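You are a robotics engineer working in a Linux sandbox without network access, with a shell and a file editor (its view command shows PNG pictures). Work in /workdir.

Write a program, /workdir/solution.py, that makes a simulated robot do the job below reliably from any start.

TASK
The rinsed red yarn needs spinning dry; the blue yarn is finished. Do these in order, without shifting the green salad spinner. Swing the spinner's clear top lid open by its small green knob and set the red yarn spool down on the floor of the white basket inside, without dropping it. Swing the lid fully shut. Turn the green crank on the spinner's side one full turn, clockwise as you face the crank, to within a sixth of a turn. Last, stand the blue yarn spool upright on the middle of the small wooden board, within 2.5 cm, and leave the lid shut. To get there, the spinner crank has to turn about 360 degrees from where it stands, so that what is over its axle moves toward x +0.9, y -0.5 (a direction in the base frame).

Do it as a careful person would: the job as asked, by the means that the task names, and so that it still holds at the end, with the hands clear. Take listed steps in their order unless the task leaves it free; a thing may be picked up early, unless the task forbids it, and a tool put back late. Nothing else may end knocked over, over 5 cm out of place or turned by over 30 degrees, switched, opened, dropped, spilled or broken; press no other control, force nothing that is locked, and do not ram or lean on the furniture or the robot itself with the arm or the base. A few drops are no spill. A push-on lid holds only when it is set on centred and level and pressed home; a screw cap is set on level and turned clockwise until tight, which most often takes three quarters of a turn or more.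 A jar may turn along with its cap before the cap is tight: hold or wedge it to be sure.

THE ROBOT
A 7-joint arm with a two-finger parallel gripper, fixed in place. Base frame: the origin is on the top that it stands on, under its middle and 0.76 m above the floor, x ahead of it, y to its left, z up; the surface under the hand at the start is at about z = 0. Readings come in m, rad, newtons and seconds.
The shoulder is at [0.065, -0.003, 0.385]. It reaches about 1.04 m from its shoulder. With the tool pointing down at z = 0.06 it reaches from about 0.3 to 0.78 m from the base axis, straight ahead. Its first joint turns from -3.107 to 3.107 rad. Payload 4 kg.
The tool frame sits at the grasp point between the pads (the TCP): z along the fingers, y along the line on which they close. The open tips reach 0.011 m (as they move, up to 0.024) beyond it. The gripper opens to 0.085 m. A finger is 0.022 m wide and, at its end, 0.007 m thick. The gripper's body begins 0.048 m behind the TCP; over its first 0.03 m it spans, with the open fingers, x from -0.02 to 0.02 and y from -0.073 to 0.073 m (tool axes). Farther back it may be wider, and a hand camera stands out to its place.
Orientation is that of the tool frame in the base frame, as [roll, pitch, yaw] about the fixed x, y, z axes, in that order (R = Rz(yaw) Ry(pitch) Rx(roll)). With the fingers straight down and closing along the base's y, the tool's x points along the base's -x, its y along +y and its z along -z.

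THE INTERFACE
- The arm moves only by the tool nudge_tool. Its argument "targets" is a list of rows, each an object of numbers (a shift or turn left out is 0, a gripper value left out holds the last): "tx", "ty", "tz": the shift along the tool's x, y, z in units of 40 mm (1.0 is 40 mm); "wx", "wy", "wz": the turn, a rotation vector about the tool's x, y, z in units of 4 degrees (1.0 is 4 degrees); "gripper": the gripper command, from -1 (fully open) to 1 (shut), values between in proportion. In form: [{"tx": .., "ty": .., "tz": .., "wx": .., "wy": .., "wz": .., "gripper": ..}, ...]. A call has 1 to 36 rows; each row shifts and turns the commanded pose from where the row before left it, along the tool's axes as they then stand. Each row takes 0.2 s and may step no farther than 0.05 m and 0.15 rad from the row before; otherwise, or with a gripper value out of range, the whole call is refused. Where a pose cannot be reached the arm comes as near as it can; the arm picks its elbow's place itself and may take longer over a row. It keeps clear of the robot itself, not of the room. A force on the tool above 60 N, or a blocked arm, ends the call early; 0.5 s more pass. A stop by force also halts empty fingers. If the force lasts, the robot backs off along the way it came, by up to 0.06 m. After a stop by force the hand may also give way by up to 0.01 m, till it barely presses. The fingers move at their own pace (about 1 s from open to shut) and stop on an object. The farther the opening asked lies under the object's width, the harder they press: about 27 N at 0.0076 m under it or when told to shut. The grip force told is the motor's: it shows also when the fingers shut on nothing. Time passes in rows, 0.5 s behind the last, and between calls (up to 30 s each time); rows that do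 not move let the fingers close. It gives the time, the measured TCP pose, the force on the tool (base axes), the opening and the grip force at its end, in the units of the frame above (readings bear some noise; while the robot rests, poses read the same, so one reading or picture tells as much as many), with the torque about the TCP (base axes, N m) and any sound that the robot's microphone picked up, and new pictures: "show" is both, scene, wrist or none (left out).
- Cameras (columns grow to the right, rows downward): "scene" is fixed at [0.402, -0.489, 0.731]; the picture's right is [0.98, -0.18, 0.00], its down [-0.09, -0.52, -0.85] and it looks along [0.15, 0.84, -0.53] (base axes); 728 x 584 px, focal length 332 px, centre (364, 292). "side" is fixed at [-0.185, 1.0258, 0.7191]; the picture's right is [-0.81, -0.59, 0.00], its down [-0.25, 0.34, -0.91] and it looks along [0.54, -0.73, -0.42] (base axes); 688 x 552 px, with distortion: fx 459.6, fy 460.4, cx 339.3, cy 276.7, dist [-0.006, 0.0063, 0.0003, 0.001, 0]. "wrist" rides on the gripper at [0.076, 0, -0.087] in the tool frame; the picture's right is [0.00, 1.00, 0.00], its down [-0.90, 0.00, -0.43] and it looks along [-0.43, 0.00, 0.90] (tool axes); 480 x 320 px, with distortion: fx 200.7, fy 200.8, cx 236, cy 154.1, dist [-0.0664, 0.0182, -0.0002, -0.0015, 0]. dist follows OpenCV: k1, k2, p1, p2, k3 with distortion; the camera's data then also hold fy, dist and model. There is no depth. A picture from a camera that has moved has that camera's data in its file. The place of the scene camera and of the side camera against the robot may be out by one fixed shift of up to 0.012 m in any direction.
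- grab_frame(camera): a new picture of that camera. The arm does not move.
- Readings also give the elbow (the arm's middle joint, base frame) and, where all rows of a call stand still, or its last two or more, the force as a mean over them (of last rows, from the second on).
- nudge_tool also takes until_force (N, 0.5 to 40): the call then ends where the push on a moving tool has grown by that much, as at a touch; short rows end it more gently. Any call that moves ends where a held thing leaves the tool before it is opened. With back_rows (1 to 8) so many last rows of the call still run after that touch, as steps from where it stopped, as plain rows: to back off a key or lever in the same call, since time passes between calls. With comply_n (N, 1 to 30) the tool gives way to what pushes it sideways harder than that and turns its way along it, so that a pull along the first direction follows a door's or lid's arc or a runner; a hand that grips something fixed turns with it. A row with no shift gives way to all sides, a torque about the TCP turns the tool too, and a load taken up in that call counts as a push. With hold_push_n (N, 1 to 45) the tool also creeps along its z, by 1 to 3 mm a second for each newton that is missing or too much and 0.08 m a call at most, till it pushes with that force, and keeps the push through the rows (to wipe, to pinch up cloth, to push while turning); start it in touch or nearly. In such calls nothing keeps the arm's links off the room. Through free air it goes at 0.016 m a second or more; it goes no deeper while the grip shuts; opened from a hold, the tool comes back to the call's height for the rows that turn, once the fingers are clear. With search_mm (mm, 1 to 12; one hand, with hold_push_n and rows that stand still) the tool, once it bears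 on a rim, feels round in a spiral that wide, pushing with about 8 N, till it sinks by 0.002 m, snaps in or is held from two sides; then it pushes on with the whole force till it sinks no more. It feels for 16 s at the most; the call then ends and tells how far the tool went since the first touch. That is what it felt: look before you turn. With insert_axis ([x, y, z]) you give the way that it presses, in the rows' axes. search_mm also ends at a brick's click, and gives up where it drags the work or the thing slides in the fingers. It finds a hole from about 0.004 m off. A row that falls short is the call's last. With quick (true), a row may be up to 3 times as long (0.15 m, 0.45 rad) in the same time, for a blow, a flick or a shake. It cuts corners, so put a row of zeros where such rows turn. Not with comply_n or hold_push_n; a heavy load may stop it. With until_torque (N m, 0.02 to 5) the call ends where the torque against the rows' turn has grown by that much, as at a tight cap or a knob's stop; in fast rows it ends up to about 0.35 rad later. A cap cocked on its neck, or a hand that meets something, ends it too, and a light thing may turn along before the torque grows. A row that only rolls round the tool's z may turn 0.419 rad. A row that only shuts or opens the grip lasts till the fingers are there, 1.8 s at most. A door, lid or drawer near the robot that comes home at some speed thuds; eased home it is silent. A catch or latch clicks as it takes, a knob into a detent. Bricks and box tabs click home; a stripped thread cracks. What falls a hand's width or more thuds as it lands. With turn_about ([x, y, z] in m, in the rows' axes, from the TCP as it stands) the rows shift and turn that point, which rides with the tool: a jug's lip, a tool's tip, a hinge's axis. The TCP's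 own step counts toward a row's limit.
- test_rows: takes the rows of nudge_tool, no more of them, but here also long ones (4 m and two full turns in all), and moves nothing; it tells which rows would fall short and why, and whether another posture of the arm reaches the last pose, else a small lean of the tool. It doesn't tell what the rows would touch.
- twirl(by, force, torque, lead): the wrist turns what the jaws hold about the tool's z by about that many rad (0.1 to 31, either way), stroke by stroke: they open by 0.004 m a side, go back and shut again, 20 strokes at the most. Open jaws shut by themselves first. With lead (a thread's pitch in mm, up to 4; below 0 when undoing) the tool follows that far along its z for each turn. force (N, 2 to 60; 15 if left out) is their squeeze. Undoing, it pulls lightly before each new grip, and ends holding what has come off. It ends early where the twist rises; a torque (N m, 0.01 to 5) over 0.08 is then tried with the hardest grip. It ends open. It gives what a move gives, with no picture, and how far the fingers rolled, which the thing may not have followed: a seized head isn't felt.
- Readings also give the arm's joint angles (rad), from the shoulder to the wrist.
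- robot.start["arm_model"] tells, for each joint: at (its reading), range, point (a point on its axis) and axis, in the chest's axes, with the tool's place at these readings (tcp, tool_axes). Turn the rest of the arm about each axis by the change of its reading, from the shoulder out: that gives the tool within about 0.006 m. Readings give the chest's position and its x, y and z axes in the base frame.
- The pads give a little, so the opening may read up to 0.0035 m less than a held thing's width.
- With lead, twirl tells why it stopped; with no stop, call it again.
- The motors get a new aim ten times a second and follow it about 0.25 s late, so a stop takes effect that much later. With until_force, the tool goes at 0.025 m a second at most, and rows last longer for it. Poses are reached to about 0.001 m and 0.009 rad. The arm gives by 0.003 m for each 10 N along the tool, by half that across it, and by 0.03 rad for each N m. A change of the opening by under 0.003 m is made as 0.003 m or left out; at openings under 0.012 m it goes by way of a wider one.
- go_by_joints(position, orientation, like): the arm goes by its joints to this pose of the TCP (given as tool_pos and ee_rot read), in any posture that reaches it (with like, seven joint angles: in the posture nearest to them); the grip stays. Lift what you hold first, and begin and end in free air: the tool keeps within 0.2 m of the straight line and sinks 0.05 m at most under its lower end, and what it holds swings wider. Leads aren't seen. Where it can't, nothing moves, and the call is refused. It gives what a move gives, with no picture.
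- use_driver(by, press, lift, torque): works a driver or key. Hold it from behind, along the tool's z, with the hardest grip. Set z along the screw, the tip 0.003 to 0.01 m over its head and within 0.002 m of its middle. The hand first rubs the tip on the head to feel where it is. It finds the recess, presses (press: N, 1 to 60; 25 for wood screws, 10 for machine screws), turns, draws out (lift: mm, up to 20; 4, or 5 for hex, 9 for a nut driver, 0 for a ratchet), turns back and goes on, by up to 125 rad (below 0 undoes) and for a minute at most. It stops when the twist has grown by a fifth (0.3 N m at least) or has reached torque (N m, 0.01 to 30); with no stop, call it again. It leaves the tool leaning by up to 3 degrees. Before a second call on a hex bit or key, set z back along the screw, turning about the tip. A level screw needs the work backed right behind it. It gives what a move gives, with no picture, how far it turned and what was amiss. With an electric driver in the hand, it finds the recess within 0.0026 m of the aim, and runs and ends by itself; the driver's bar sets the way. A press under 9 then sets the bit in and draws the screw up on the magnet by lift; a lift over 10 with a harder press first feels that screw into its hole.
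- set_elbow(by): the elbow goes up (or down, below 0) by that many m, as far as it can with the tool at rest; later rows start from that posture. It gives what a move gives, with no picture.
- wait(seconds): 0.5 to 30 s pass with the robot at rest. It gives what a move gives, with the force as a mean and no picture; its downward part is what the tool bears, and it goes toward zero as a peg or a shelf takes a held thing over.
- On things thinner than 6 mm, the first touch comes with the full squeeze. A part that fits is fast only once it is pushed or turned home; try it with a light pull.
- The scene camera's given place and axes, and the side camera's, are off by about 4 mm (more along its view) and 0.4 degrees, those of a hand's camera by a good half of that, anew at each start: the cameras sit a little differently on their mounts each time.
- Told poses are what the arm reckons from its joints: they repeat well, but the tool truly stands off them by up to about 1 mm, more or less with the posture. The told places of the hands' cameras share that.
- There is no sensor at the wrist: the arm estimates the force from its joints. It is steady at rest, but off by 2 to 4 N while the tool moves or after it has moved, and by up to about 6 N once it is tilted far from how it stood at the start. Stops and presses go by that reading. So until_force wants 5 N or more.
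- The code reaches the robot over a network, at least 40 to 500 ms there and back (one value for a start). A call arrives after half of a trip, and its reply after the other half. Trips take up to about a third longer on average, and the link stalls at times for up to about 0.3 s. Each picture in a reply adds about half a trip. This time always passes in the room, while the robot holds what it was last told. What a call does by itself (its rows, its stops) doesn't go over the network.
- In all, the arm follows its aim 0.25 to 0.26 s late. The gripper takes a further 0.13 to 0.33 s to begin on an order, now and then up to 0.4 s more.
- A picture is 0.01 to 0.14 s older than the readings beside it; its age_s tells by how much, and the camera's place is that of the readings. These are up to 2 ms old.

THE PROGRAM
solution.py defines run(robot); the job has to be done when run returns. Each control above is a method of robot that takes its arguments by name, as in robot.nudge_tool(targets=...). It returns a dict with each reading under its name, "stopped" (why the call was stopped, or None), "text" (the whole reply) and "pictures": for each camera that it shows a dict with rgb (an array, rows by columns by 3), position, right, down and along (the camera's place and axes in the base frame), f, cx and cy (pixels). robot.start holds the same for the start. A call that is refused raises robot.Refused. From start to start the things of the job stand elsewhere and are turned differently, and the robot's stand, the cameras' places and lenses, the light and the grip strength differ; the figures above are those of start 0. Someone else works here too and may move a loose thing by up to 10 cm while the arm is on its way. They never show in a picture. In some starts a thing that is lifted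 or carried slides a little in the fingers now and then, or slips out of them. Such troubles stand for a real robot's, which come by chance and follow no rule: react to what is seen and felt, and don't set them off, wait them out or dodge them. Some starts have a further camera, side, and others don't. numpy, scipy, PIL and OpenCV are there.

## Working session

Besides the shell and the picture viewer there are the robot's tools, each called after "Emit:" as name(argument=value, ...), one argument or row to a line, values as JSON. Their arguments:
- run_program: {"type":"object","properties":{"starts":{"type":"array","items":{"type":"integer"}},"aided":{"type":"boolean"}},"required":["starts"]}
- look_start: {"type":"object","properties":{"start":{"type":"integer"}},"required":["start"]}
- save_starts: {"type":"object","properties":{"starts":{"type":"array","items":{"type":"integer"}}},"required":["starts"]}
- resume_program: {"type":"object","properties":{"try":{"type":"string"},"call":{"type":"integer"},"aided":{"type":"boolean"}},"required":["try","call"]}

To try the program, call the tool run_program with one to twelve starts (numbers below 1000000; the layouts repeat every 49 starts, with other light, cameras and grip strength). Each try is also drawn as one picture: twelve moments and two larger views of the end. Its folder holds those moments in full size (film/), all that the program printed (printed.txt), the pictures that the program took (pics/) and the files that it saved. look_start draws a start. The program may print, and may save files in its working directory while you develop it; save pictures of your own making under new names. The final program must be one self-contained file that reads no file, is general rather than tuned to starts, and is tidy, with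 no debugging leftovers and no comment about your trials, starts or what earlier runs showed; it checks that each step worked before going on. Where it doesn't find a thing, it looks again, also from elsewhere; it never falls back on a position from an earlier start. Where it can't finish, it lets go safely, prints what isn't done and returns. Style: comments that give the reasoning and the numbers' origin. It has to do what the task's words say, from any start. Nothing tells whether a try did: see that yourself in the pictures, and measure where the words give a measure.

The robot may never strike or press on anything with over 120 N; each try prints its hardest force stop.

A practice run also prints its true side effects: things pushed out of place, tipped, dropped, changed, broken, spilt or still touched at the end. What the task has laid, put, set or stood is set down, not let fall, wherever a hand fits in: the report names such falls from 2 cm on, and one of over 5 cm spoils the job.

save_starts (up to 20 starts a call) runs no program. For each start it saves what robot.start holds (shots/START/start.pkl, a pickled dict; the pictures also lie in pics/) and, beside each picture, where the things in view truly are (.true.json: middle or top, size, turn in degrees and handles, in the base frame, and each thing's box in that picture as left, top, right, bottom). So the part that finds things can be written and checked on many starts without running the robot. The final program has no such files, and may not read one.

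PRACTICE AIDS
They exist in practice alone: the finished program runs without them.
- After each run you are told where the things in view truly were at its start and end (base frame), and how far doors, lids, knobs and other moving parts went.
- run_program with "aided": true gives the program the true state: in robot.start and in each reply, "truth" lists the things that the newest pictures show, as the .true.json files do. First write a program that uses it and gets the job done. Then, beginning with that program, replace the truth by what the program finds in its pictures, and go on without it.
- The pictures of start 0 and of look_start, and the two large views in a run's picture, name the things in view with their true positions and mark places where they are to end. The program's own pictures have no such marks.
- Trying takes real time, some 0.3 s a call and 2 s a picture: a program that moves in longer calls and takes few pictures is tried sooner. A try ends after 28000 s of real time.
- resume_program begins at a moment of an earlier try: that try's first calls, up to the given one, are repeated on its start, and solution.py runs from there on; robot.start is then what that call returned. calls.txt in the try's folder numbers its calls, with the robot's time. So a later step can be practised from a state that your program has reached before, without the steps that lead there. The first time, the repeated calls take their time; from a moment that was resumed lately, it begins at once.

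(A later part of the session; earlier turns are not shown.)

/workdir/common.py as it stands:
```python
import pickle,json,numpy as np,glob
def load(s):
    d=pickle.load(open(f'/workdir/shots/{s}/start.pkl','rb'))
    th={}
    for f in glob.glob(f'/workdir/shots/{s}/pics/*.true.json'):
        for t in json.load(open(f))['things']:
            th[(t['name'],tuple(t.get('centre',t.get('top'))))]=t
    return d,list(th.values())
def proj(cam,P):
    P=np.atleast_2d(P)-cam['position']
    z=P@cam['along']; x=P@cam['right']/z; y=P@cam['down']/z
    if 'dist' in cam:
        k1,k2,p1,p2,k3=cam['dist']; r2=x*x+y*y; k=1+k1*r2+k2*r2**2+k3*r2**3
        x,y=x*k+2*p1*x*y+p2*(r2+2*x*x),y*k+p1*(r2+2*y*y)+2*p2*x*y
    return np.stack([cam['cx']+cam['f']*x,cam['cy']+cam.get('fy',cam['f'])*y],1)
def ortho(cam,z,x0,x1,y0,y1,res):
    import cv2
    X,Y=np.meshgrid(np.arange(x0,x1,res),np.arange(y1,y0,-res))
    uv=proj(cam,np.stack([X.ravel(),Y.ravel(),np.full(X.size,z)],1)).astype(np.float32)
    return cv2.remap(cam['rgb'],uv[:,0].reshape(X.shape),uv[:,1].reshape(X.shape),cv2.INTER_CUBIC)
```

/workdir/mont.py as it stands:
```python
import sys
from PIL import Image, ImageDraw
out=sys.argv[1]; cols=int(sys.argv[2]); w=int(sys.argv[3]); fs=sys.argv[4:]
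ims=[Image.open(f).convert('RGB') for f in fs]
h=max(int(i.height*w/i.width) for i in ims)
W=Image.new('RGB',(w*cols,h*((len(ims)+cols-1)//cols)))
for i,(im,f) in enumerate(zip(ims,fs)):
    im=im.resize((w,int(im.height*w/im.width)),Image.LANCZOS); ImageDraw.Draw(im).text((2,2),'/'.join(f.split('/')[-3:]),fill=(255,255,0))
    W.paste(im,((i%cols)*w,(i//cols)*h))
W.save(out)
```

```bash
cd /workdir && (nohup python dev/t_plan1.py $(seq 0 17) > /tmp/plan_a.txt 2>&1 &) ; (nohup python dev/t_plan1.py $(seq 18 35) > /tmp/plan_b.txt 2>&1 &) ; tail -12 runs/009_start23/log.txt; tail -12 runs/009_start10/log.txt
```

```text
99 crank hover nudge 1 t 196.9 [0.1555, 0.194, 0.1567] F [-2.5, -1.7, 5.7] T [0.27, -0.18, 0.19] op 0.0216 30.7 q [1.285, 1.218, -0.148, 1.58, 0.264, 1.67, 1.395] elb 0.000   
100 stroke nudge 13 t 200.1 [0.139, 0.1599, 0.1247] F [-0.5, -0.1, 1.2] T [0.12, 0.18, 0.06] op 0.0216 30.7 q [1.456, 0.785, -0.068, 2.225, 0.382, 0.787, 0.92] elb 0.001   
101 stroke nudge 1 t 201.3 [0.1389, 0.1599, 0.1247] F [0.3, -0.2, 1.3] T [0.3, 0.04, 0.11] op 0.036 0.1 q [1.459, 0.785, -0.068, 2.227, 0.387, 0.785, 0.918] elb 0.000   
102 stroke nudge 4 t 202.8 [0.1286, 0.1927, 0.1695] F [-0.9, 0.5, 1.7] T [0.17, -0.25, 0.1] op 0.036 0.0 q [1.452, 0.684, -0.122, 2.117, 0.319, 0.995, 0.965] elb 0.003   
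103 travel go_by 0 t 206.0 [0.0145, 0.269, 0.2399] F [-0.2, 0.1, 1.3] T [0.26, -0.18, -0.02] op 0.036 0.0 q [1.253, 0.899, -0.419, 1.613, -0.021, 1.583, 1.59] elb 0.013 [0.2 1.1 0. ]  
104 travel go_by 0 t 207.9 [0.1598, 0.2167, 0.1298] F [-1.7, 0.2, 2.0] T [0.13, -0.31, 0.15] op 0.036 0.0 q [1.218, 1.347, -0.059, 1.374, 0.127, 1.792, 1.517] elb 0.012 [ 0.5  0.  -0. ]  
# shift [-1.   0.3  0. ] yaw -0.1 lid -0.0 crank 248.8
106 crank hover nudge 6 t 209.9 [0.1464, 0.1647, 0.1188] F [-0.4, 1.1, 2.1] T [0.21, -0.16, 0.0] op 0.036 0.1 q [1.21, 1.325, -0.058, 1.571, 0.134, 1.611, 1.504] elb 0.002   
107 crank hover nudge 1 t 211.8 [0.1467, 0.1638, 0.1191] F [-1.0, -0.4, 5.4] T [0.39, -0.24, -0.01] op 0.0216 31.3 q [1.208, 1.319, -0.058, 1.578, 0.134, 1.604, 1.501] elb 0.000   
108 stroke nudge 11 t 214.6 [0.1477, 0.1608, 0.0838] F [7.4, -1.3, 2.3] T [0.12, -0.6, -0.04] op 0.0212 31.2 q [1.258, 0.958, -0.019, 2.063, 0.183, 0.848, 1.318] elb 0.001   
109 stroke nudge 1 t 216.2 [0.1477, 0.1608, 0.0838] F [-0.1, -0.2, 1.8] T [0.14, -0.29, -0.03] op 0.036 0.0 q [1.257, 0.958, -0.021, 2.063, 0.183, 0.848, 1.318] elb 0.000   
110 stroke nudge 4 t 217.7 [0.1465, 0.1962, 0.1246] F [-1.2, -0.8, 1.5] T [0.22, -0.22, -0.01] op 0.036 0.1 q [1.258, 0.871, -0.058, 1.969, 0.161, 1.028, 1.333] elb 0.003   
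64 travel go_by 0 t 138.9 [0.6377, -0.5847, 0.4046] F [1.2, 1.6, -1.0] T [-0.17, 0.13, -0.01] op 0.0363 0.0 q [-0.298, 1.129, 1.185, 0.579, -0.429, 1.101, 0.483] elb 0.003 [0.9 0.7 0.1]  
65 travel go_by 0 t 142.1 [0.7272, -0.4014, 0.1361] F [-1.2, 1.3, -0.2] T [-0.3, -0.17, 0.04] op 0.0363 0.1 q [-0.525, 1.285, 0.565, 0.62, -0.942, 1.175, 0.579] elb 0.007 [-0.   0.3  1.2]  
66 travel go_by 0 t 145.3 [0.8206, -0.2939, 0.2146] F [-2.0, 3.9, 2.5] T [-0.33, 0.23, -0.45] op 0.0363 0.1 q [-0.749, 1.456, -0.031, 0.651, -1.491, 1.258, 0.698] elb 0.008 [ 0.1 -0.2 -0.3]  
67 travel go_by 0 t 146.8 [0.7405, -0.2232, 0.0769] F [-0.3, 3.9, 1.9] T [-0.51, 0.15, -0.19] op 0.0363 0.0 q [-0.663, 1.562, 0.211, 0.639, -1.393, 1.449, 0.721] elb 0.002 [-0.2 -0.1 -0.4]  
# shift [-2.2 -0.4  0. ] yaw -0.6 lid -0.0 crank 46.3
69 crank hover nudge 6 t 149.1 [0.7715, -0.1833, 0.0548] F [-1.4, 2.9, 2.2] T [-0.6, 0.18, -0.13] op 0.036 0.1 q [-0.6, 1.613, 0.183, 0.592, -1.41, 1.379, 0.696] elb 0.003   
70 crank hover nudge 1 t 151.0 [0.7715, -0.1835, 0.0547] F [-1.2, 2.8, 2.0] T [-0.39, 0.4, -0.08] op 0.0217 20.4 q [-0.6, 1.609, 0.183, 0.6, -1.412, 1.374, 0.709] elb 0.000   
71 stroke nudge 14 t 154.6 [0.767, -0.1934, 0.1113] F [-1.4, 0.8, -2.2] T [-0.36, 0.07, -0.07] op 0.0217 20.3 q [-0.147, 1.201, 0.623, 0.96, -1.028, 1.035, 0.428] elb 0.001   
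72 stroke nudge 1 t 156.1 [0.7676, -0.1928, 0.1116] F [-1.1, 1.4, 0.5] T [-0.27, 0.0, 0.07] op 0.0363 0.1 q [-0.147, 1.199, 0.621, 0.958, -1.028, 1.037, 0.426] elb 0.000   
73 stroke nudge 4 t 157.5 [0.7486, -0.2024, 0.163] F [-0.4, 2.2, -1.2] T [-0.17, -0.06, -0.12] op 0.0363 0.1 q [-0.154, 1.096, 0.632, 1.023, -0.986, 1.082, 0.438] elb 0.003   
74 travel go_by 0 t 159.9 [0.8215, -0.356, 0.2629] F [-1.5, 3.4, -1.2] T [-0.44, -0.1, -0.16] op 0.0363 0.1 q [-0.349, 1.121, 0.513, 0.623, -0.7, 0.981, 0.204] elb 0.004 [-0.   0.  -0.9]  
75 travel go_by 0 t 161.9 [0.8111, -0.2719, 0.1596] F [-2.4, 2.7, -0.4] T [-0.2, -0.22, -0.27] op 0.0363 0.2 q [-0.632, 1.365, 0.065, 0.597, -1.058, 1.161, 0.45] elb 0.002 [-0.2  0.5 -0.9]  
```

```bash
cd /workdir && python mont.py pics/m1.png 4 480 $(for s in 0 1 2 3 4 5 6 7 8 9 10 11; do echo shots/$s/pics/000_scene.png; done) && python mont.py pics/m2.png 4 480 runs/009_start31/pics/*_wrist.png
```

```text
(no output)
```

View /workdir/pics/m1.png

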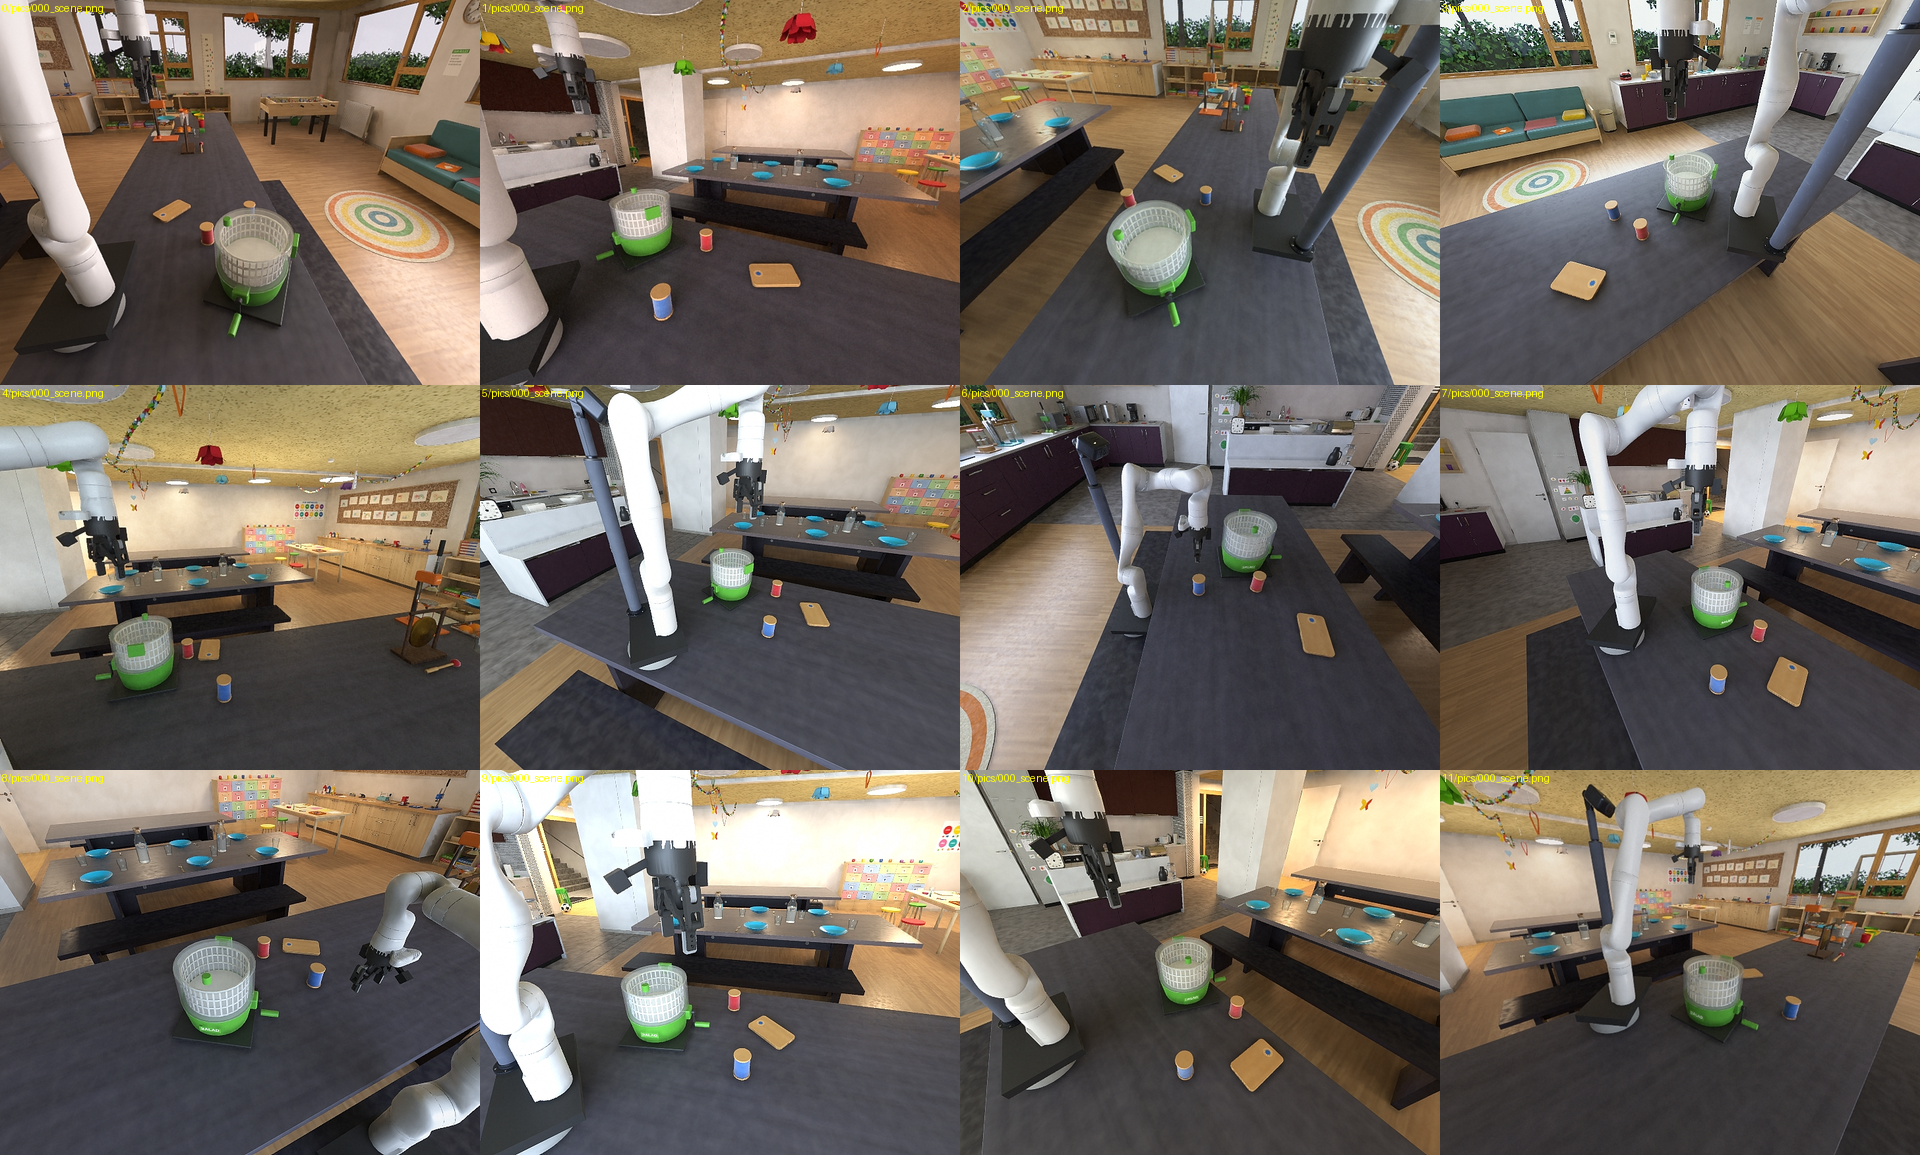

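View /workdir/pics/m2.png

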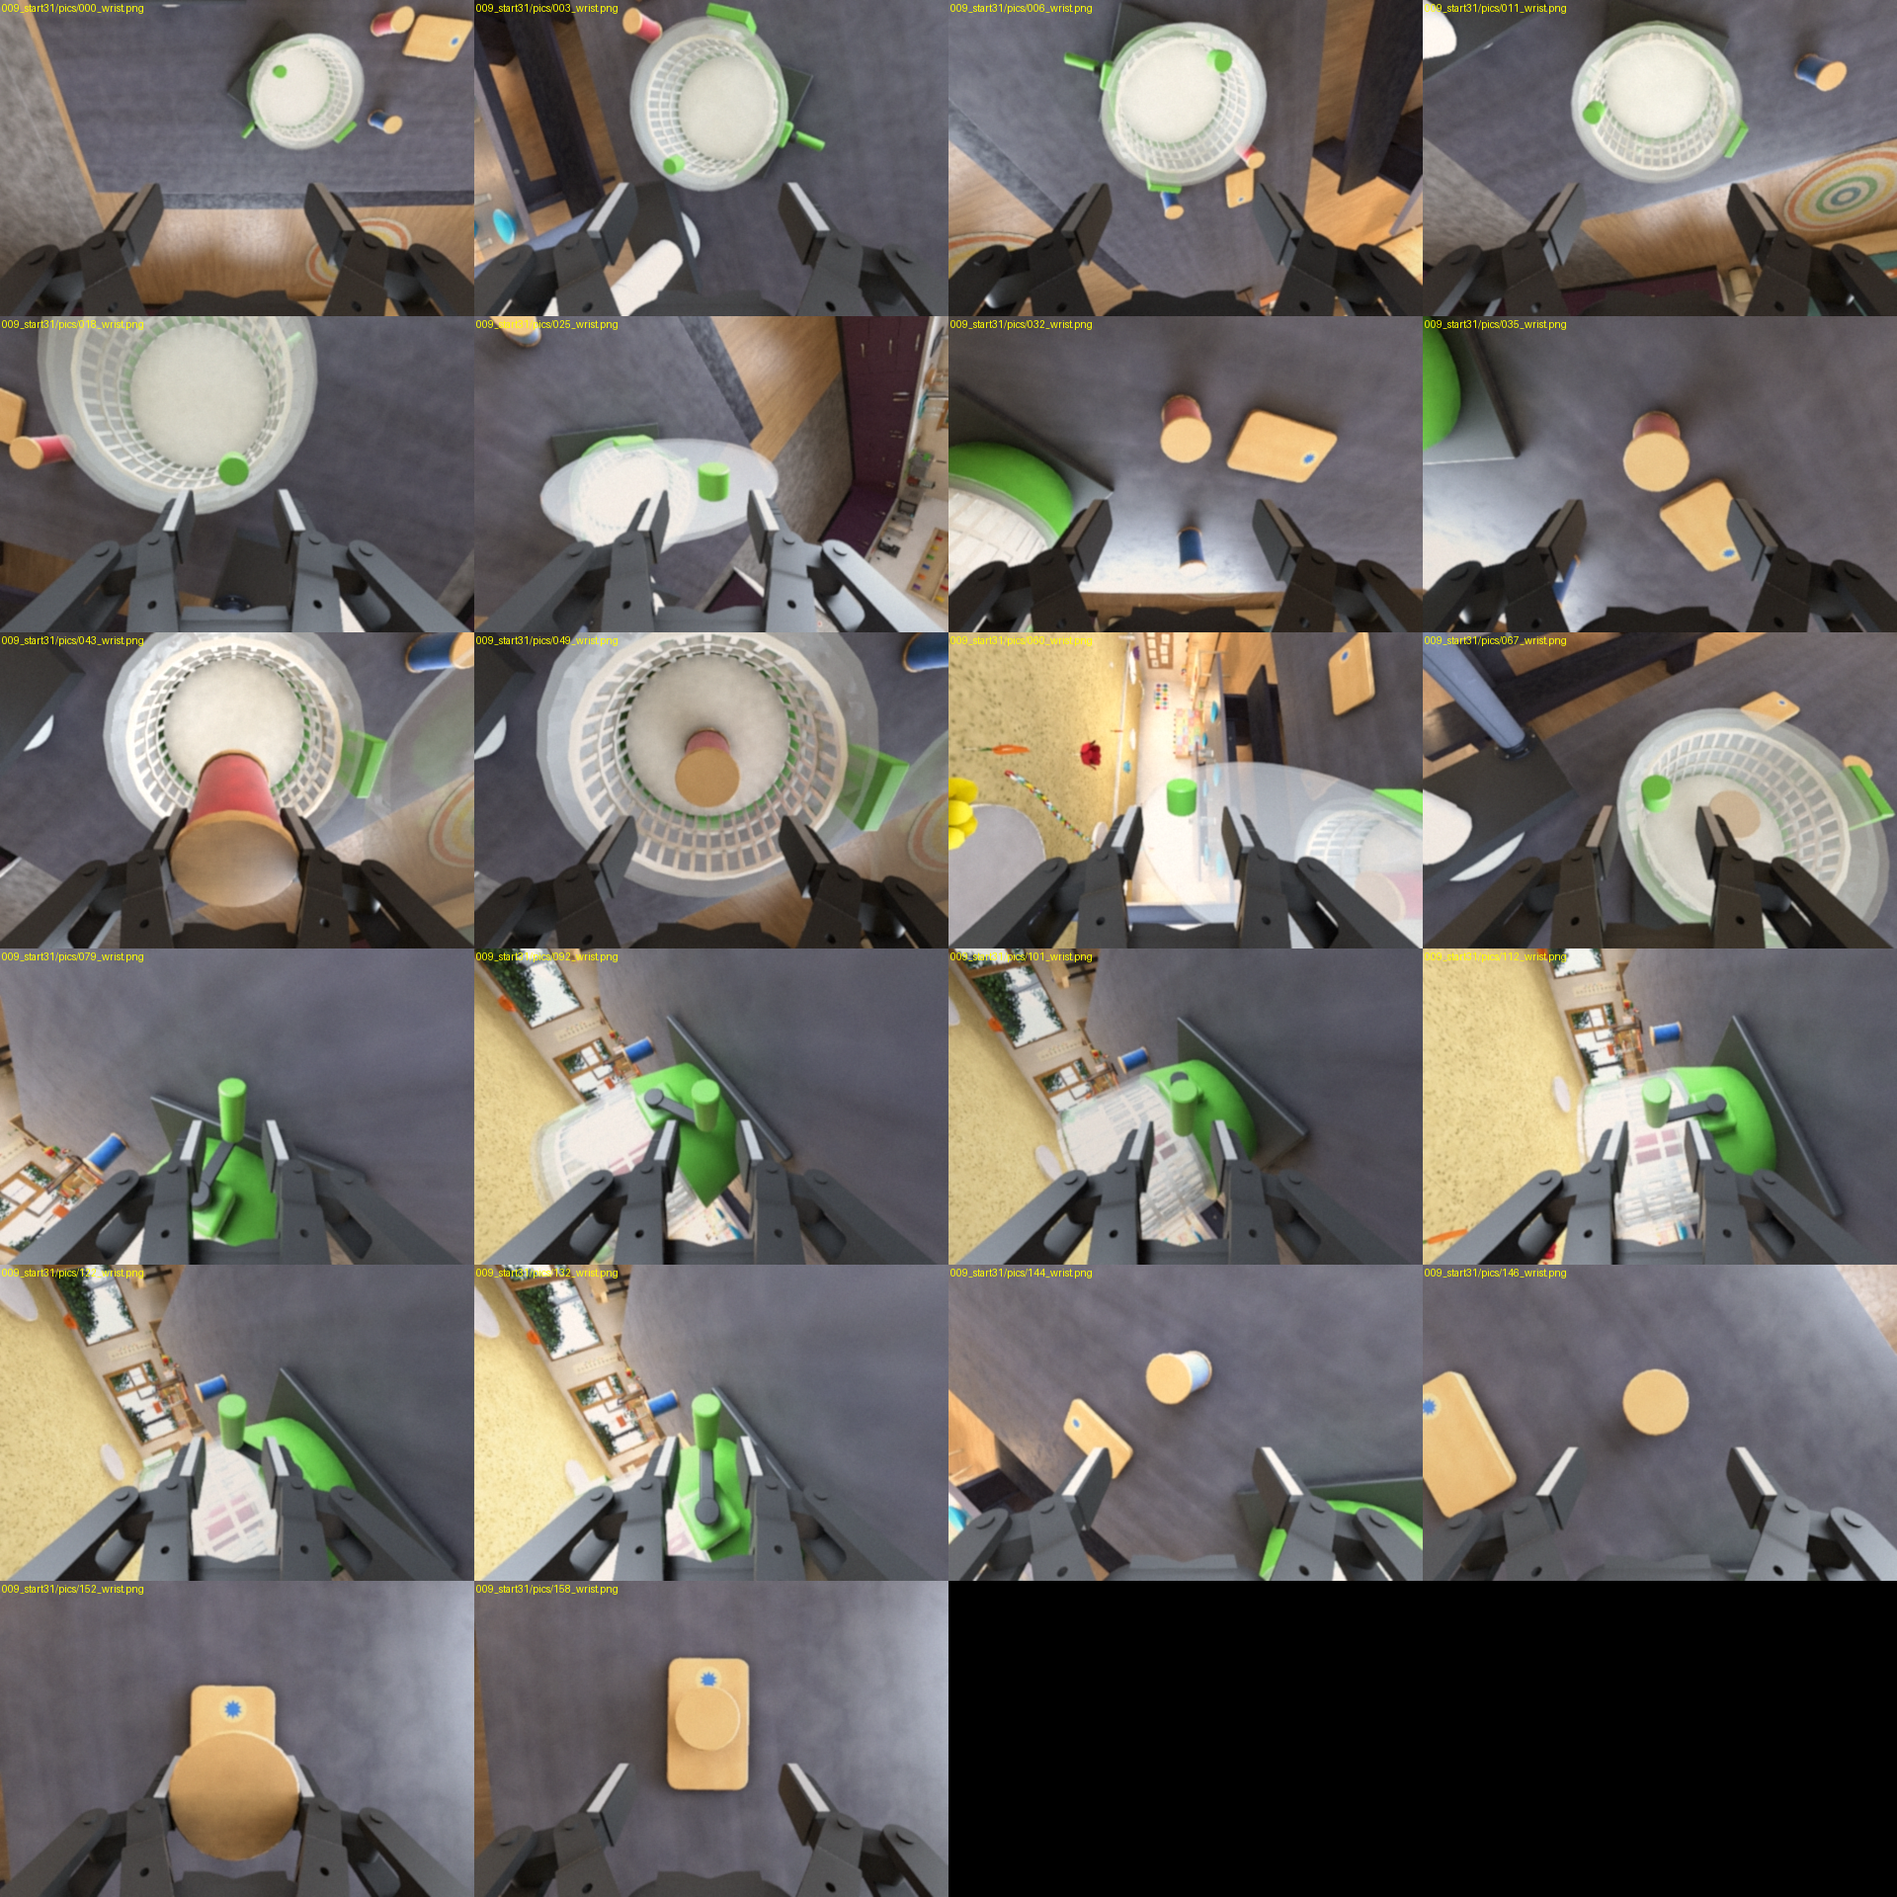

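```bash
sleep 200; cat /tmp/plan_a.txt /tmp/plan_b.txt | cut -c1-330
```

```text
0 12s L0.4/1 L0.4/1 L1.3/1 lid[ -8 180 -24 -81  92] 3.4/2 red q3 -8 tilt -4 0.5/1/2 lid[-28  -6  76  23   0] 3.0/4 
     crank 60(53,0.7/3) 120(33,0.3/3) 180(19,0.2/2) 240(-22,0.2/2) 300(-31,0.2/2) 360(47,0.6/2) blu q3 -2 tilt 7 0.4/1/1
1 12s L0.4/1 L0.4/1 L1.3/1 lid[-26 -64  -1  -1  92] 1.0/1 red q3 -29 tilt 6 0.7/2/3 lid[-27 -39   0   0   0] 1.3/3 
     crank 49(83,2.3/3) 104(82,1.0/3) 157(82,1.2/3) 203(78,1.4/3) 245(81,1.6/3) 296(77,1.2/3) 356(74,0.9/2) 360(73,0.8/1) blu q3 4 tilt -16 0.6/1/2
2 9s L0.4/1 L0.4/1 L1.4/1 lid[-30  -1 -64 -65  91] 2.2/2 red q3 9 tilt 10 0.7/1/2 lid[-14   1 -58 -57   0] 2.2/2 
     crank 60(60,0.7/4) 120(60,0.3/2) 179(62,0.4/2) 234(53,0.8/2) 294(65,0.5/2) 353(85,1.1/3) 360(72,0.6/3) blu q3 13 tilt -17 0.5/1/2
3 10s L0.4/1 L0.4/1 L1.2/1 lid[-20  -7 -43 -44  91] 2.1/1 red q3 26 tilt 11 0.9/1/2 lid[-21 -10 -47 -46   0] 2.5/4 
     crank 60(54,0.8/4) 120(40,0.1/1) 180(25,0.2/2) 240(18,0.2/2) 300(36,0.3/2) 360(-48,0.6/2) blu q3 6 tilt 12 0.5/2/1
4 9s L0.3/2 L0.4/1 L1.4/1 lid[  2 -19 -13 -14  91] 1.4/2 red q3 -50 tilt 31 2.5/2/2 lid[-18 -22 -21 -21   0] 1.6/4 
     crank 60(54,0.7/3) 120(43,0.2/1) 180(23,0.2/1) 240(22,0.2/2) 300(30,0.3/2) 360(41,0.7/2) blu q3 2 tilt 24 0.6/2/2
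5 10s L0.4/2 L0.4/1 L1.4/1 lid[-29 -65   2   1  92] 1.2/1 red q3 -29 tilt 13 0.9/1/3 lid[-24 -30  16  16   0] 1.5/3 
     crank 60(90,2.1/3) 119(85,0.7/4) 178(82,0.8/3) 238(78,0.9/3) 282(98,1.3/3) 336(81,1.4/5) 359(78,1.3/2) blu q3 -5 tilt -20 0.6/1/2
6 32s L0.8/2 L1.0/1 L1.6/1 lid[  9 151  51  52  91] 2.0/2 red q3 22 tilt 26 1.3/1/2 lid[  12 -180   59   56    0] 2.1/3 
     crank 11(106,6.5/3) 32(104,4.8/2) 49(106,3.1/2) 89(113,2.0/2) 134(112,1.5/2) 164(109,2.2/2) 191(106,2.9/2) 214(106,3.9/1) 234(104,4.8/1) 247(103,5.8/1) 257(136,7.9/4) 270(137,6.9/1) 279(137,7.0/1) 288(136,7.9/2) 296(135,8.3/1) !!!! the arm has no room to turn the crank [-0.804  0.886  2.34  -0.     0.14 ] 361 blu q3 14 tilt
7 10s L0.4/1 L0.4/1 L1.1/1 lid[  17 -131   35   36   92] 1.8/2 red q3 -10 tilt -4 0.4/1/2 lid[  -2 -135   39   39    0] 1.8/3 
     crank 60(83,1.5/4) 120(84,0.4/3) 180(87,0.4/3) 240(85,0.5/3) 298(84,0.5/3) 356(81,1.2/3) 360(79,0.7/2) blu q3 9 tilt 9 0.4/1/2
8 9s L0.5/2 L1.3/1 L1.3/1 lid[52 16 48 64 92] 3.4/2 red q3 34 tilt 32 1.9/2/3 lid[12 23 62 55  0] 2.2/3 
     crank 60(61,0.6/3) 120(53,0.3/2) 180(30,0.3/2) 240(20,0.3/2) 300(40,0.3/2) 355(67,1.3/2) 360(70,0.5/3) blu q3 14 tilt 28 0.9/1/1
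9 9s L0.4/1 L0.4/1 L1.3/1 lid[  20 -172   21   77   91] 3.3/1 red q3 -10 tilt 10 0.6/1/2 lid[ 25  -7 -77 -36   0] 3.2/3 
     crank 60(81,1.1/4) 119(69,0.5/3) 179(68,0.3/2) 239(74,0.3/2) 299(64,0.3/2) 359(66,0.4/2) blu q3 5 tilt 15 0.5/1/2
10 10s L0.3/1 L0.4/1 L1.3/1 lid[  16 -180   22   38   92] 1.8/2 red q3 -1 tilt 5 0.4/1/2 lid[  26 -169   42   20    0] 2.0/3 
     crank 33(92,3.6/3) 80(101,1.5/3) 128(107,1.3/3) 180(98,2.0/2) 202(101,3.1/3) 254(95,2.6/2) 286(93,3.5/3) 312(94,3.9/2) 328(95,4.5/1) 355(97,3.1/3) 360(95,2.2/2) blu q3 -3 tilt 11 0.4/1/2
11 9s L0.4/1 L0.4/1 L1.2/1 lid[  30 -166    6   62   92] 2.7/1 red q3 24 tilt 10 0.7/1/3 lid[  56 -180   54    7    0] 2.8/3 
     crank 59(79,1.2/3) 119(75,0.3/3) 179(77,0.3/3) 239(77,0.3/2) 299(71,0.3/2) 359(70,0.4/2) blu q3 -7 tilt 23 0.7/2/1
12 8s L0.4/1 L0.4/1 L1.2/1 lid[  16 -165   17   45   91] 2.3/2 red q3 5 tilt 0 0.4/1/2 lid[   6 -142   52   25    0] 2.3/4 
     crank 60(83,1.1/3) 120(81,0.3/3) 180(82,0.3/3) 240(80,0.4/3) 300(79,0.4/2) 360(76,0.9/2) blu q3 2 tilt 26 0.7/2/2
13 9s L0.4/2 L0.4/1 L1.4/1 lid[ 22 -73 -12 -13  91] 1.7/1 red q3 0 tilt -7 0.9/2/3 lid[ -9 -62 -19 -19   0] 1.6/4 
     crank 60(58,0.6/3) 120(46,0.2/2) 180(30,0.2/2) 240(22,0.2/1) 300(34,0.3/2) 360(83,1.0/3) blu q3 6 tilt 15 0.7/1/2
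14 8s L0.5/1 L0.4/1 L1.5/1 lid[-9  0 32 36 92] 1.7/2 red q3 -21 tilt 16 1.0/1/3 lid[ 4  1 39 38  0] 1.7/3 
     crank 60(73,0.6/3) 118(67,0.3/2) 178(57,0.3/3) 238(69,0.3/3) 298(-58,0.5/3) 358(75,0.6/2) blu q3 -11 tilt -15 0.5/1/1
15 10s L0.5/1 L0.4/1 L1.1/1 lid[-39  -9 -13 -23  91] 1.6/1 red q3 10 tilt -2 0.5/1/2 lid[-23  33 -14 -14   0] 1.7/3 
     crank 60(41,0.7/3) 120(34,0.3/1) 180(20,0.3/2) 240(25,0.4/2) 300(37,0.4/2) 360(49,0.5/2) blu q3 5 tilt 19 0.6/1/1
16 9s L0.4/1 L0.4/1 L1.4/1 lid[ -1 -33 -29 -31  91] 1.5/1 red q3 66 tilt 28 3.8/3/2 lid[-13  -1 -23 -23   0] 1.8/4 
     crank 60(46,0.7/3) 120(39,0.2/1) 180(30,0.3/2) 240(29,0.3/2) 300(33,0.4/2) 360(54,0.8/2) blu q3 -11 tilt 25 0.6/1/2
17 9s L0.4/1 L0.4/1 L1.3/1 lid[  33 -171    0    0   92] 1.5/1 red q3 3 tilt -3 0.5/1/2 lid[   5 -142   25   27    0] 1.5/3 
     crank 60(73,0.5/3) 120(76,0.2/2) 180(76,0.3/3) 240(78,0.2/2) 300(78,0.3/2) 360(79,0.8/3) blu q3 19 tilt 20 0.6/1/2
18 12s L0.4/1 L0.4/1 L1.3/1 lid[  -3 -100    6    6   91] 1.5/2 red q3 -24 tilt -1 0.6/2/2 lid[-14 115  -9 -10   0] 1.5/3 
     crank 60(74,0.5/3) 120(72,0.3/2) 179(76,0.4/3) 239(75,0.2/2) 299(73,0.3/3) 358(78,1.4/3) blu q3 -2 tilt 26 0.7/1/2
19 11s L0.4/1 L0.4/1 L1.3/1 lid[  34 -169   12   31   91] 1.9/2 red q3 1 tilt -2 0.5/1/3 lid[  40 -159   32   22    0] 1.9/4 
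     crank 57(81,1.4/3) 117(81,0.4/3) 177(85,0.4/3) 237(82,0.4/3) 294(83,0.4/2) 351(81,0.8/3) 360(77,0.5/1) blu q3 -6 tilt 7 0.3/1/1
20 9s L0.4/1 L0.4/1 L1.3/1 lid[   9 -109   16   17   91] 1.5/1 red q3 -10 tilt 3 0.6/1/2 lid[-14  89 -20 -20   0] 1.6/3 
     crank 60(72,0.5/2) 120(72,0.2/2) 180(69,0.2/2) 240(70,0.2/2) 300(71,0.3/3) 357(80,1.1/3) 360(74,0.5/2) blu q3 -3 tilt 25 0.6/1/2
21 9s L0.4/1 L0.4/1 L1.3/1 lid[   2 -143    4    4   92] 1.1/1 red q3 -16 tilt 19 0.9/2/2 lid[  17 -112    2    2    0] 1.4/3 
     crank 60(81,1.1/3) 120(83,0.4/3) 180(84,0.5/3) 240(85,0.5/3) 300(83,0.4/3) 342(85,1.7/2) 360(81,0.9/2) blu q3 3 tilt 26 0.6/1/2
22 9s L0.4/1 L0.4/1 L1.2/1 lid[  12 -114   47   47   92] 1.9/2 red q3 39 tilt -5 0.8/2/2 lid[ -12 -138   39   39    0] 1.7/3 
     crank 60(78,0.6/3) 120(77,0.2/3) 180(79,0.3/3) 240(79,0.2/3) 300(77,0.3/2) 360(79,0.9/3) blu q3 7 tilt 23 0.6/1/1
23 11s L0.6/2 L0.6/1 L1.2/1 lid[-55  67  -6  -9  92] 1.6/2 red q3 -60 tilt 14 1.4/1/2 lid[-40  33 -12 -12   0] 1.6/3 
     crank 36(86,2.9/3) 96(54,0.7/2) 156(49,0.8/2) 202(60,1.4/2) 246(67,1.5/2) 284(76,2.7/2) 342(77,2.4/2) 360(83,1.8/2) blu q3 3 tilt 25 0.7/1/2
24 10s L0.4/1 L0.4/1 L1.1/1 lid[-21 -81  -3  -3  91] 1.1/1 red q3 -22 tilt 15 0.9/1/2 lid[-28 -84   0   0   0] 1.3/3 
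     crank 60(82,1.4/3) 120(63,0.6/4) 180(-51,0.7/3) 240(-33,0.6/2) 300(43,0.4/2) 360(66,0.7/2) blu q3 11 tilt 29 1.0/1/2
25 10s L0.5/1 L0.5/1 L1.5/1 lid[  25 -112  -32  -32   92] 1.7/1 red q3 -23 tilt 17 1.1/2/3 lid[-5 46 26 26  0] 1.5/4 
     crank 60(40,0.7/3) 120(35,0.3/2) 180(29,0.3/2) 240(29,0.4/2) 300(34,0.3/2) 360(47,0.7/2) blu q3 3 tilt -5 0.4/1/2
26 9s L0.7/2 L0.4/1 L1.3/1 lid[19 16 13 13 92] 1.2/1 red q3 -19 tilt 8 0.7/2/4 lid[-4 -3 11 11  0] 1.3/3 
     crank 60(75,1.1/3) 120(61,0.5/3) 180(-31,0.5/2) 240(-25,0.3/2) 300(39,0.3/2) 360(60,0.5/2) blu q3 3 tilt -16 0.6/1/2
27 10s L0.4/1 L0.4/1 L1.4/1 lid[-12  75  -5 -53  91] 2.5/2 red q3 -50 tilt 19 1.4/1/2 lid[-31  80 -49 -17   0] 2.4/2 
     crank 60(60,0.5/2) 120(61,0.3/2) 180(78,0.5/3) 240(70,0.4/2) 299(62,0.6/2) 358(74,0.9/2) blu q3 -3 tilt 13 0.5/1/2
28 9s L0.4/1 L0.4/1 L1.2/1 lid[  11 -166   16   70   92] 2.8/2 red q3 6 tilt 4 0.6/1/2 lid[  29 -180   67   25    0] 2.8/3 
     crank 54(83,1.5/4) 114(76,0.4/3) 174(75,0.2/2) 234(77,0.3/2) 294(74,0.3/3) 354(72,0.4/3) 360(73,0.4/1) blu q3 4 tilt -15 1.1/2/2
29 9s L0.4/1 L0.4/1 L1.3/1 lid[-37  -8  52  79  92] 3.2/2 red q3 -18 tilt -2 0.5/1/2 lid[-38  -5  77  67   0] 3.1/3 
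     crank 60(-34,0.7/3) 120(31,0.3/2) 180(24,0.2/2) 240(25,0.2/2) 300(37,0.2/2) 360(41,0.5/2) blu q3 3 tilt 21 0.7/2/1
30 9s L0.4/1 L0.4/1 L1.2/1 lid[ 15  71 -53 -55  91] 2.0/2 red q3 46 tilt 7 1.0/2/2 lid[  -5 -129   43   34    0] 1.7/3 
     crank 60(74,0.9/3) 120(74,0.2/3) 180(76,0.3/3) 240(79,0.2/3) 300(79,0.3/3) 360(78,0.8/3) blu q3 6 tilt 18 0.4/1/1
31 13s L0.4/1 L0.4/1 L1.3/1 lid[  17 -125   12   93   88] 8.0/2 red q3 -22 tilt -3 0.4/1/2 lid[  26 -131   92   17    0] 5.9/3 
     crank 59(67,0.9/3) 118(57,0.3/3) 178(55,0.3/2) 238(52,0.2/2) 298(53,0.3/2) 358(67,0.5/2) blu q3 10 tilt 24 0.6/1/1
32 15s L0.5/2 L0.5/1 L1.4/1 lid[-38  -6 -16 -16  91] 1.5/1 red q3 74 tilt 32 3.8/3/2 lid[-32 -18 -15 -14   0] 1.9/3 
     crank 60(49,1.5/3) 119(53,0.8/2) 172(77,1.2/3) 212(71,1.6/2) 247(74,2.0/2) 255(69,3.9/2) 263(76,4.7/2) !!!! the arm has no room to turn the crank [-0.048  2.532  1.235  0.     0.14 ] 252 blu q3 1 tilt 10 0.5/1/1
33 9s L0.4/1 L0.4/1 L1.5/1 lid[  0  80 -22 -47  91] 2.2/1 red q3 -29 tilt 8 1.0/1/2 lid[-17  80 -64 -28   0] 2.5/2 
     crank 59(64,0.8/3) 119(62,0.4/2) 179(64,0.5/2) 239(70,0.7/2) 299(72,0.5/2) 359(74,0.8/3) blu q3 14 tilt 17 0.5/1/2
34 9s L0.3/1 L0.4/1 L1.1/1 lid[ 36 127   6   7  92] 1.5/1 red q3 -19 tilt -1 0.5/1/2 lid[  21 -147   21   21    0] 1.6/4 
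     crank 58(78,0.9/3) 118(78,0.2/3) 178(80,0.3/2) 238(82,0.3/3) 298(76,0.4/3) 357(78,0.9/3) 360(75,0.4/2) blu q3 -4 tilt 7 0.4/1/2
35 9s L0.4/1 L0.4/1 L1.3/1 lid[-28   4 -50 -51  92] 2.0/2 red q3 -48 tilt 15 1.2/1/2 lid[-24  10 -51 -51   0] 2.2/3 
     crank 60(45,0.7/4) 120(47,0.3/2) 180(53,0.4/2) 238(42,0.7/2) 298(61,0.7/2) 358(65,0.8/3) blu q3 -2 tilt -20 0.7/1/2
```

```bash
cd /workdir && tail -3 runs/009_start23/calls.txt | cut -c1-500; tail -3 runs/009_start10/calls.txt | cut -c1-500; tail -8 runs/009_start23/printed.txt; ls runs/009_start23/film; cat dev/t_plate.py dev/t_diag.py
```

```text
108 214.6 s nudge_tool
109 216.2 s nudge_tool
110 217.7 s nudge_tool
73 157.5 s nudge_tool
74 159.9 s go_by_joints
75 161.9 s go_by_joints
  File "solution.py", line 673, in call
    d=f(**k); s.n+=1; s.note(d,name,k); return d
           ~~~~~~~~~~~~^^
Refused: it found no way there; nothing moved
00_0s.png
01_25s.png
02_40s.png
03_60s.png
04_73s.png
05_91s.png
06_107s.png
07_125s.png
08_139s.png
09_166s.png
10_187s.png
11_218s.png
import sys; sys.path.insert(0,'/workdir/dev')
from t_plan0 import *
from common import proj
from PIL import Image
ims=[]
for s,c in [(32,'side'),(32,'scene'),(23,'side'),(23,'scene'),(6,'side'),(6,'scene')]:
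    d,w=world_of(s); cam=d['pictures'][c]; ctr=np.array([.1,.15,.1])
    print(s,w.arm.shoulder,cam['position'])
    u=proj(cam,ctr)[0]; h=cam['f']*.33/((ctr-cam['position'])@cam['along']); k=300/h
    M=np.array([[k,0,300-k*u[0]],[0,k,300-k*u[1]]]); im=cv2.warpAffine(cam['rgb'],M,(600,600),flags=cv2.INTER_CUBIC)
    for q in proj(cam,box((-0.15,0.062),(-0.14,0.22),(-0.32,-0.283))+w.arm.shoulder)@M[:,:2].T+M[:,2]: cv2.circle(im,(int(q[0]),int(q[1])),3,(255,0,0),-1)
    ims.append(im)
Image.fromarray(np.vstack([np.hstack(ims[0::2]),np.hstack(ims[1::2])])).save('pics/a.png')
import sys; sys.path.insert(0,'/workdir/dev')
from t_plan0 import *
def gaps(w,q,opening,touch=(),skip=(),lid=None,crank=None):
    elbow,wrist,position,rotation=w.arm.links(q); hand=hand_spheres(opening); sh=w.arm.shoulder
    links=[elbow+s*(wrist-elbow) for s in (.8,.6,.4,.2,0)]+[elbow+s*(sh-elbow) for s in (.2,.4,.6)]
    points=np.concatenate([position[:,None]+hand[:,:3]@rotation.transpose(0,2,1),np.stack(links,1)],1)
    radii=np.r_[hand[:,3],[0.055,0.06,0.065,0.07,0.075,0.07,0.06,0.055]]
    f=w.distances(points,lid,crank); p=points-sh
    f["plate"]=from_box(p,(-0.15,0.062),(-0.14,0.22),(-0.32,-0.283)); f["mast"]=from_upright(p[:,:-3],-0.11,0.165,0.04,-0.3,0.8); f["column"]=from_upright(p[:,:len(hand)],0,0,0.07,-0.4,0.07)
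    out={}
    for n,d in f.items():
        if n in skip: continue
        g=d-radii[:d.shape[1]]
        if n in touch: g[:,:12]=1
        out[n]=(g.min(1),g.argmin(1))
    sl=np.minimum(q-w.arm.LOW,w.arm.HIGH-q); out['joint']=(np.where(sl.min(1)>0,sl.min(1)*.1,-1),sl.argmin(1))
    a=norm(wrist[:,:2]-sh[:2])-.09; out['axis']=(a,0*sl.argmin(1))
    return out
def report(o,k): return sorted([(round(v[0][k]*1000,1),n,int(v[1][k])) for n,v in o.items()])[:4]
if __name__=='__main__':
  for s in (6,10,23,32):
    d,w=world_of(s); del w.spools['red']; S=turn(Z,w.spinner[3]); print('start',s,w.spools['blue'].middle)
    for th in ((0,20,40,90,270,300,330) if s<20 else (0,200,230,260,290,320)):
        A,B,F,Xx,Bk=grid(np.arange(-50,91,5)*DEG,np.arange(-100,101,5)*DEG,[0,np.pi],[.185,.195,.208],[.014])
        Rt=S@turn(TURN_AXIS,B)@turn(Y,A)@turn(Z,np.pi+F)@DOWN
        P=place(w.spinner,on_crank(0,th*DEG)+Xx[:,None]*X)-Bk[:,None]*Rt[...,2]
        q=w.arm.joints(P,Rt); o=gaps(w,q,.034,skip=('handle',),crank=th*DEG)
        m=np.min([v[0] for v in o.values()],0); k=m.argmax()
        print(th,(m>0).sum(),np.round(np.array([A[k],B[k],F[k]])/DEG),Xx[k],report(o,k),q[k])
  print(len(hand_spheres(.03)))
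```

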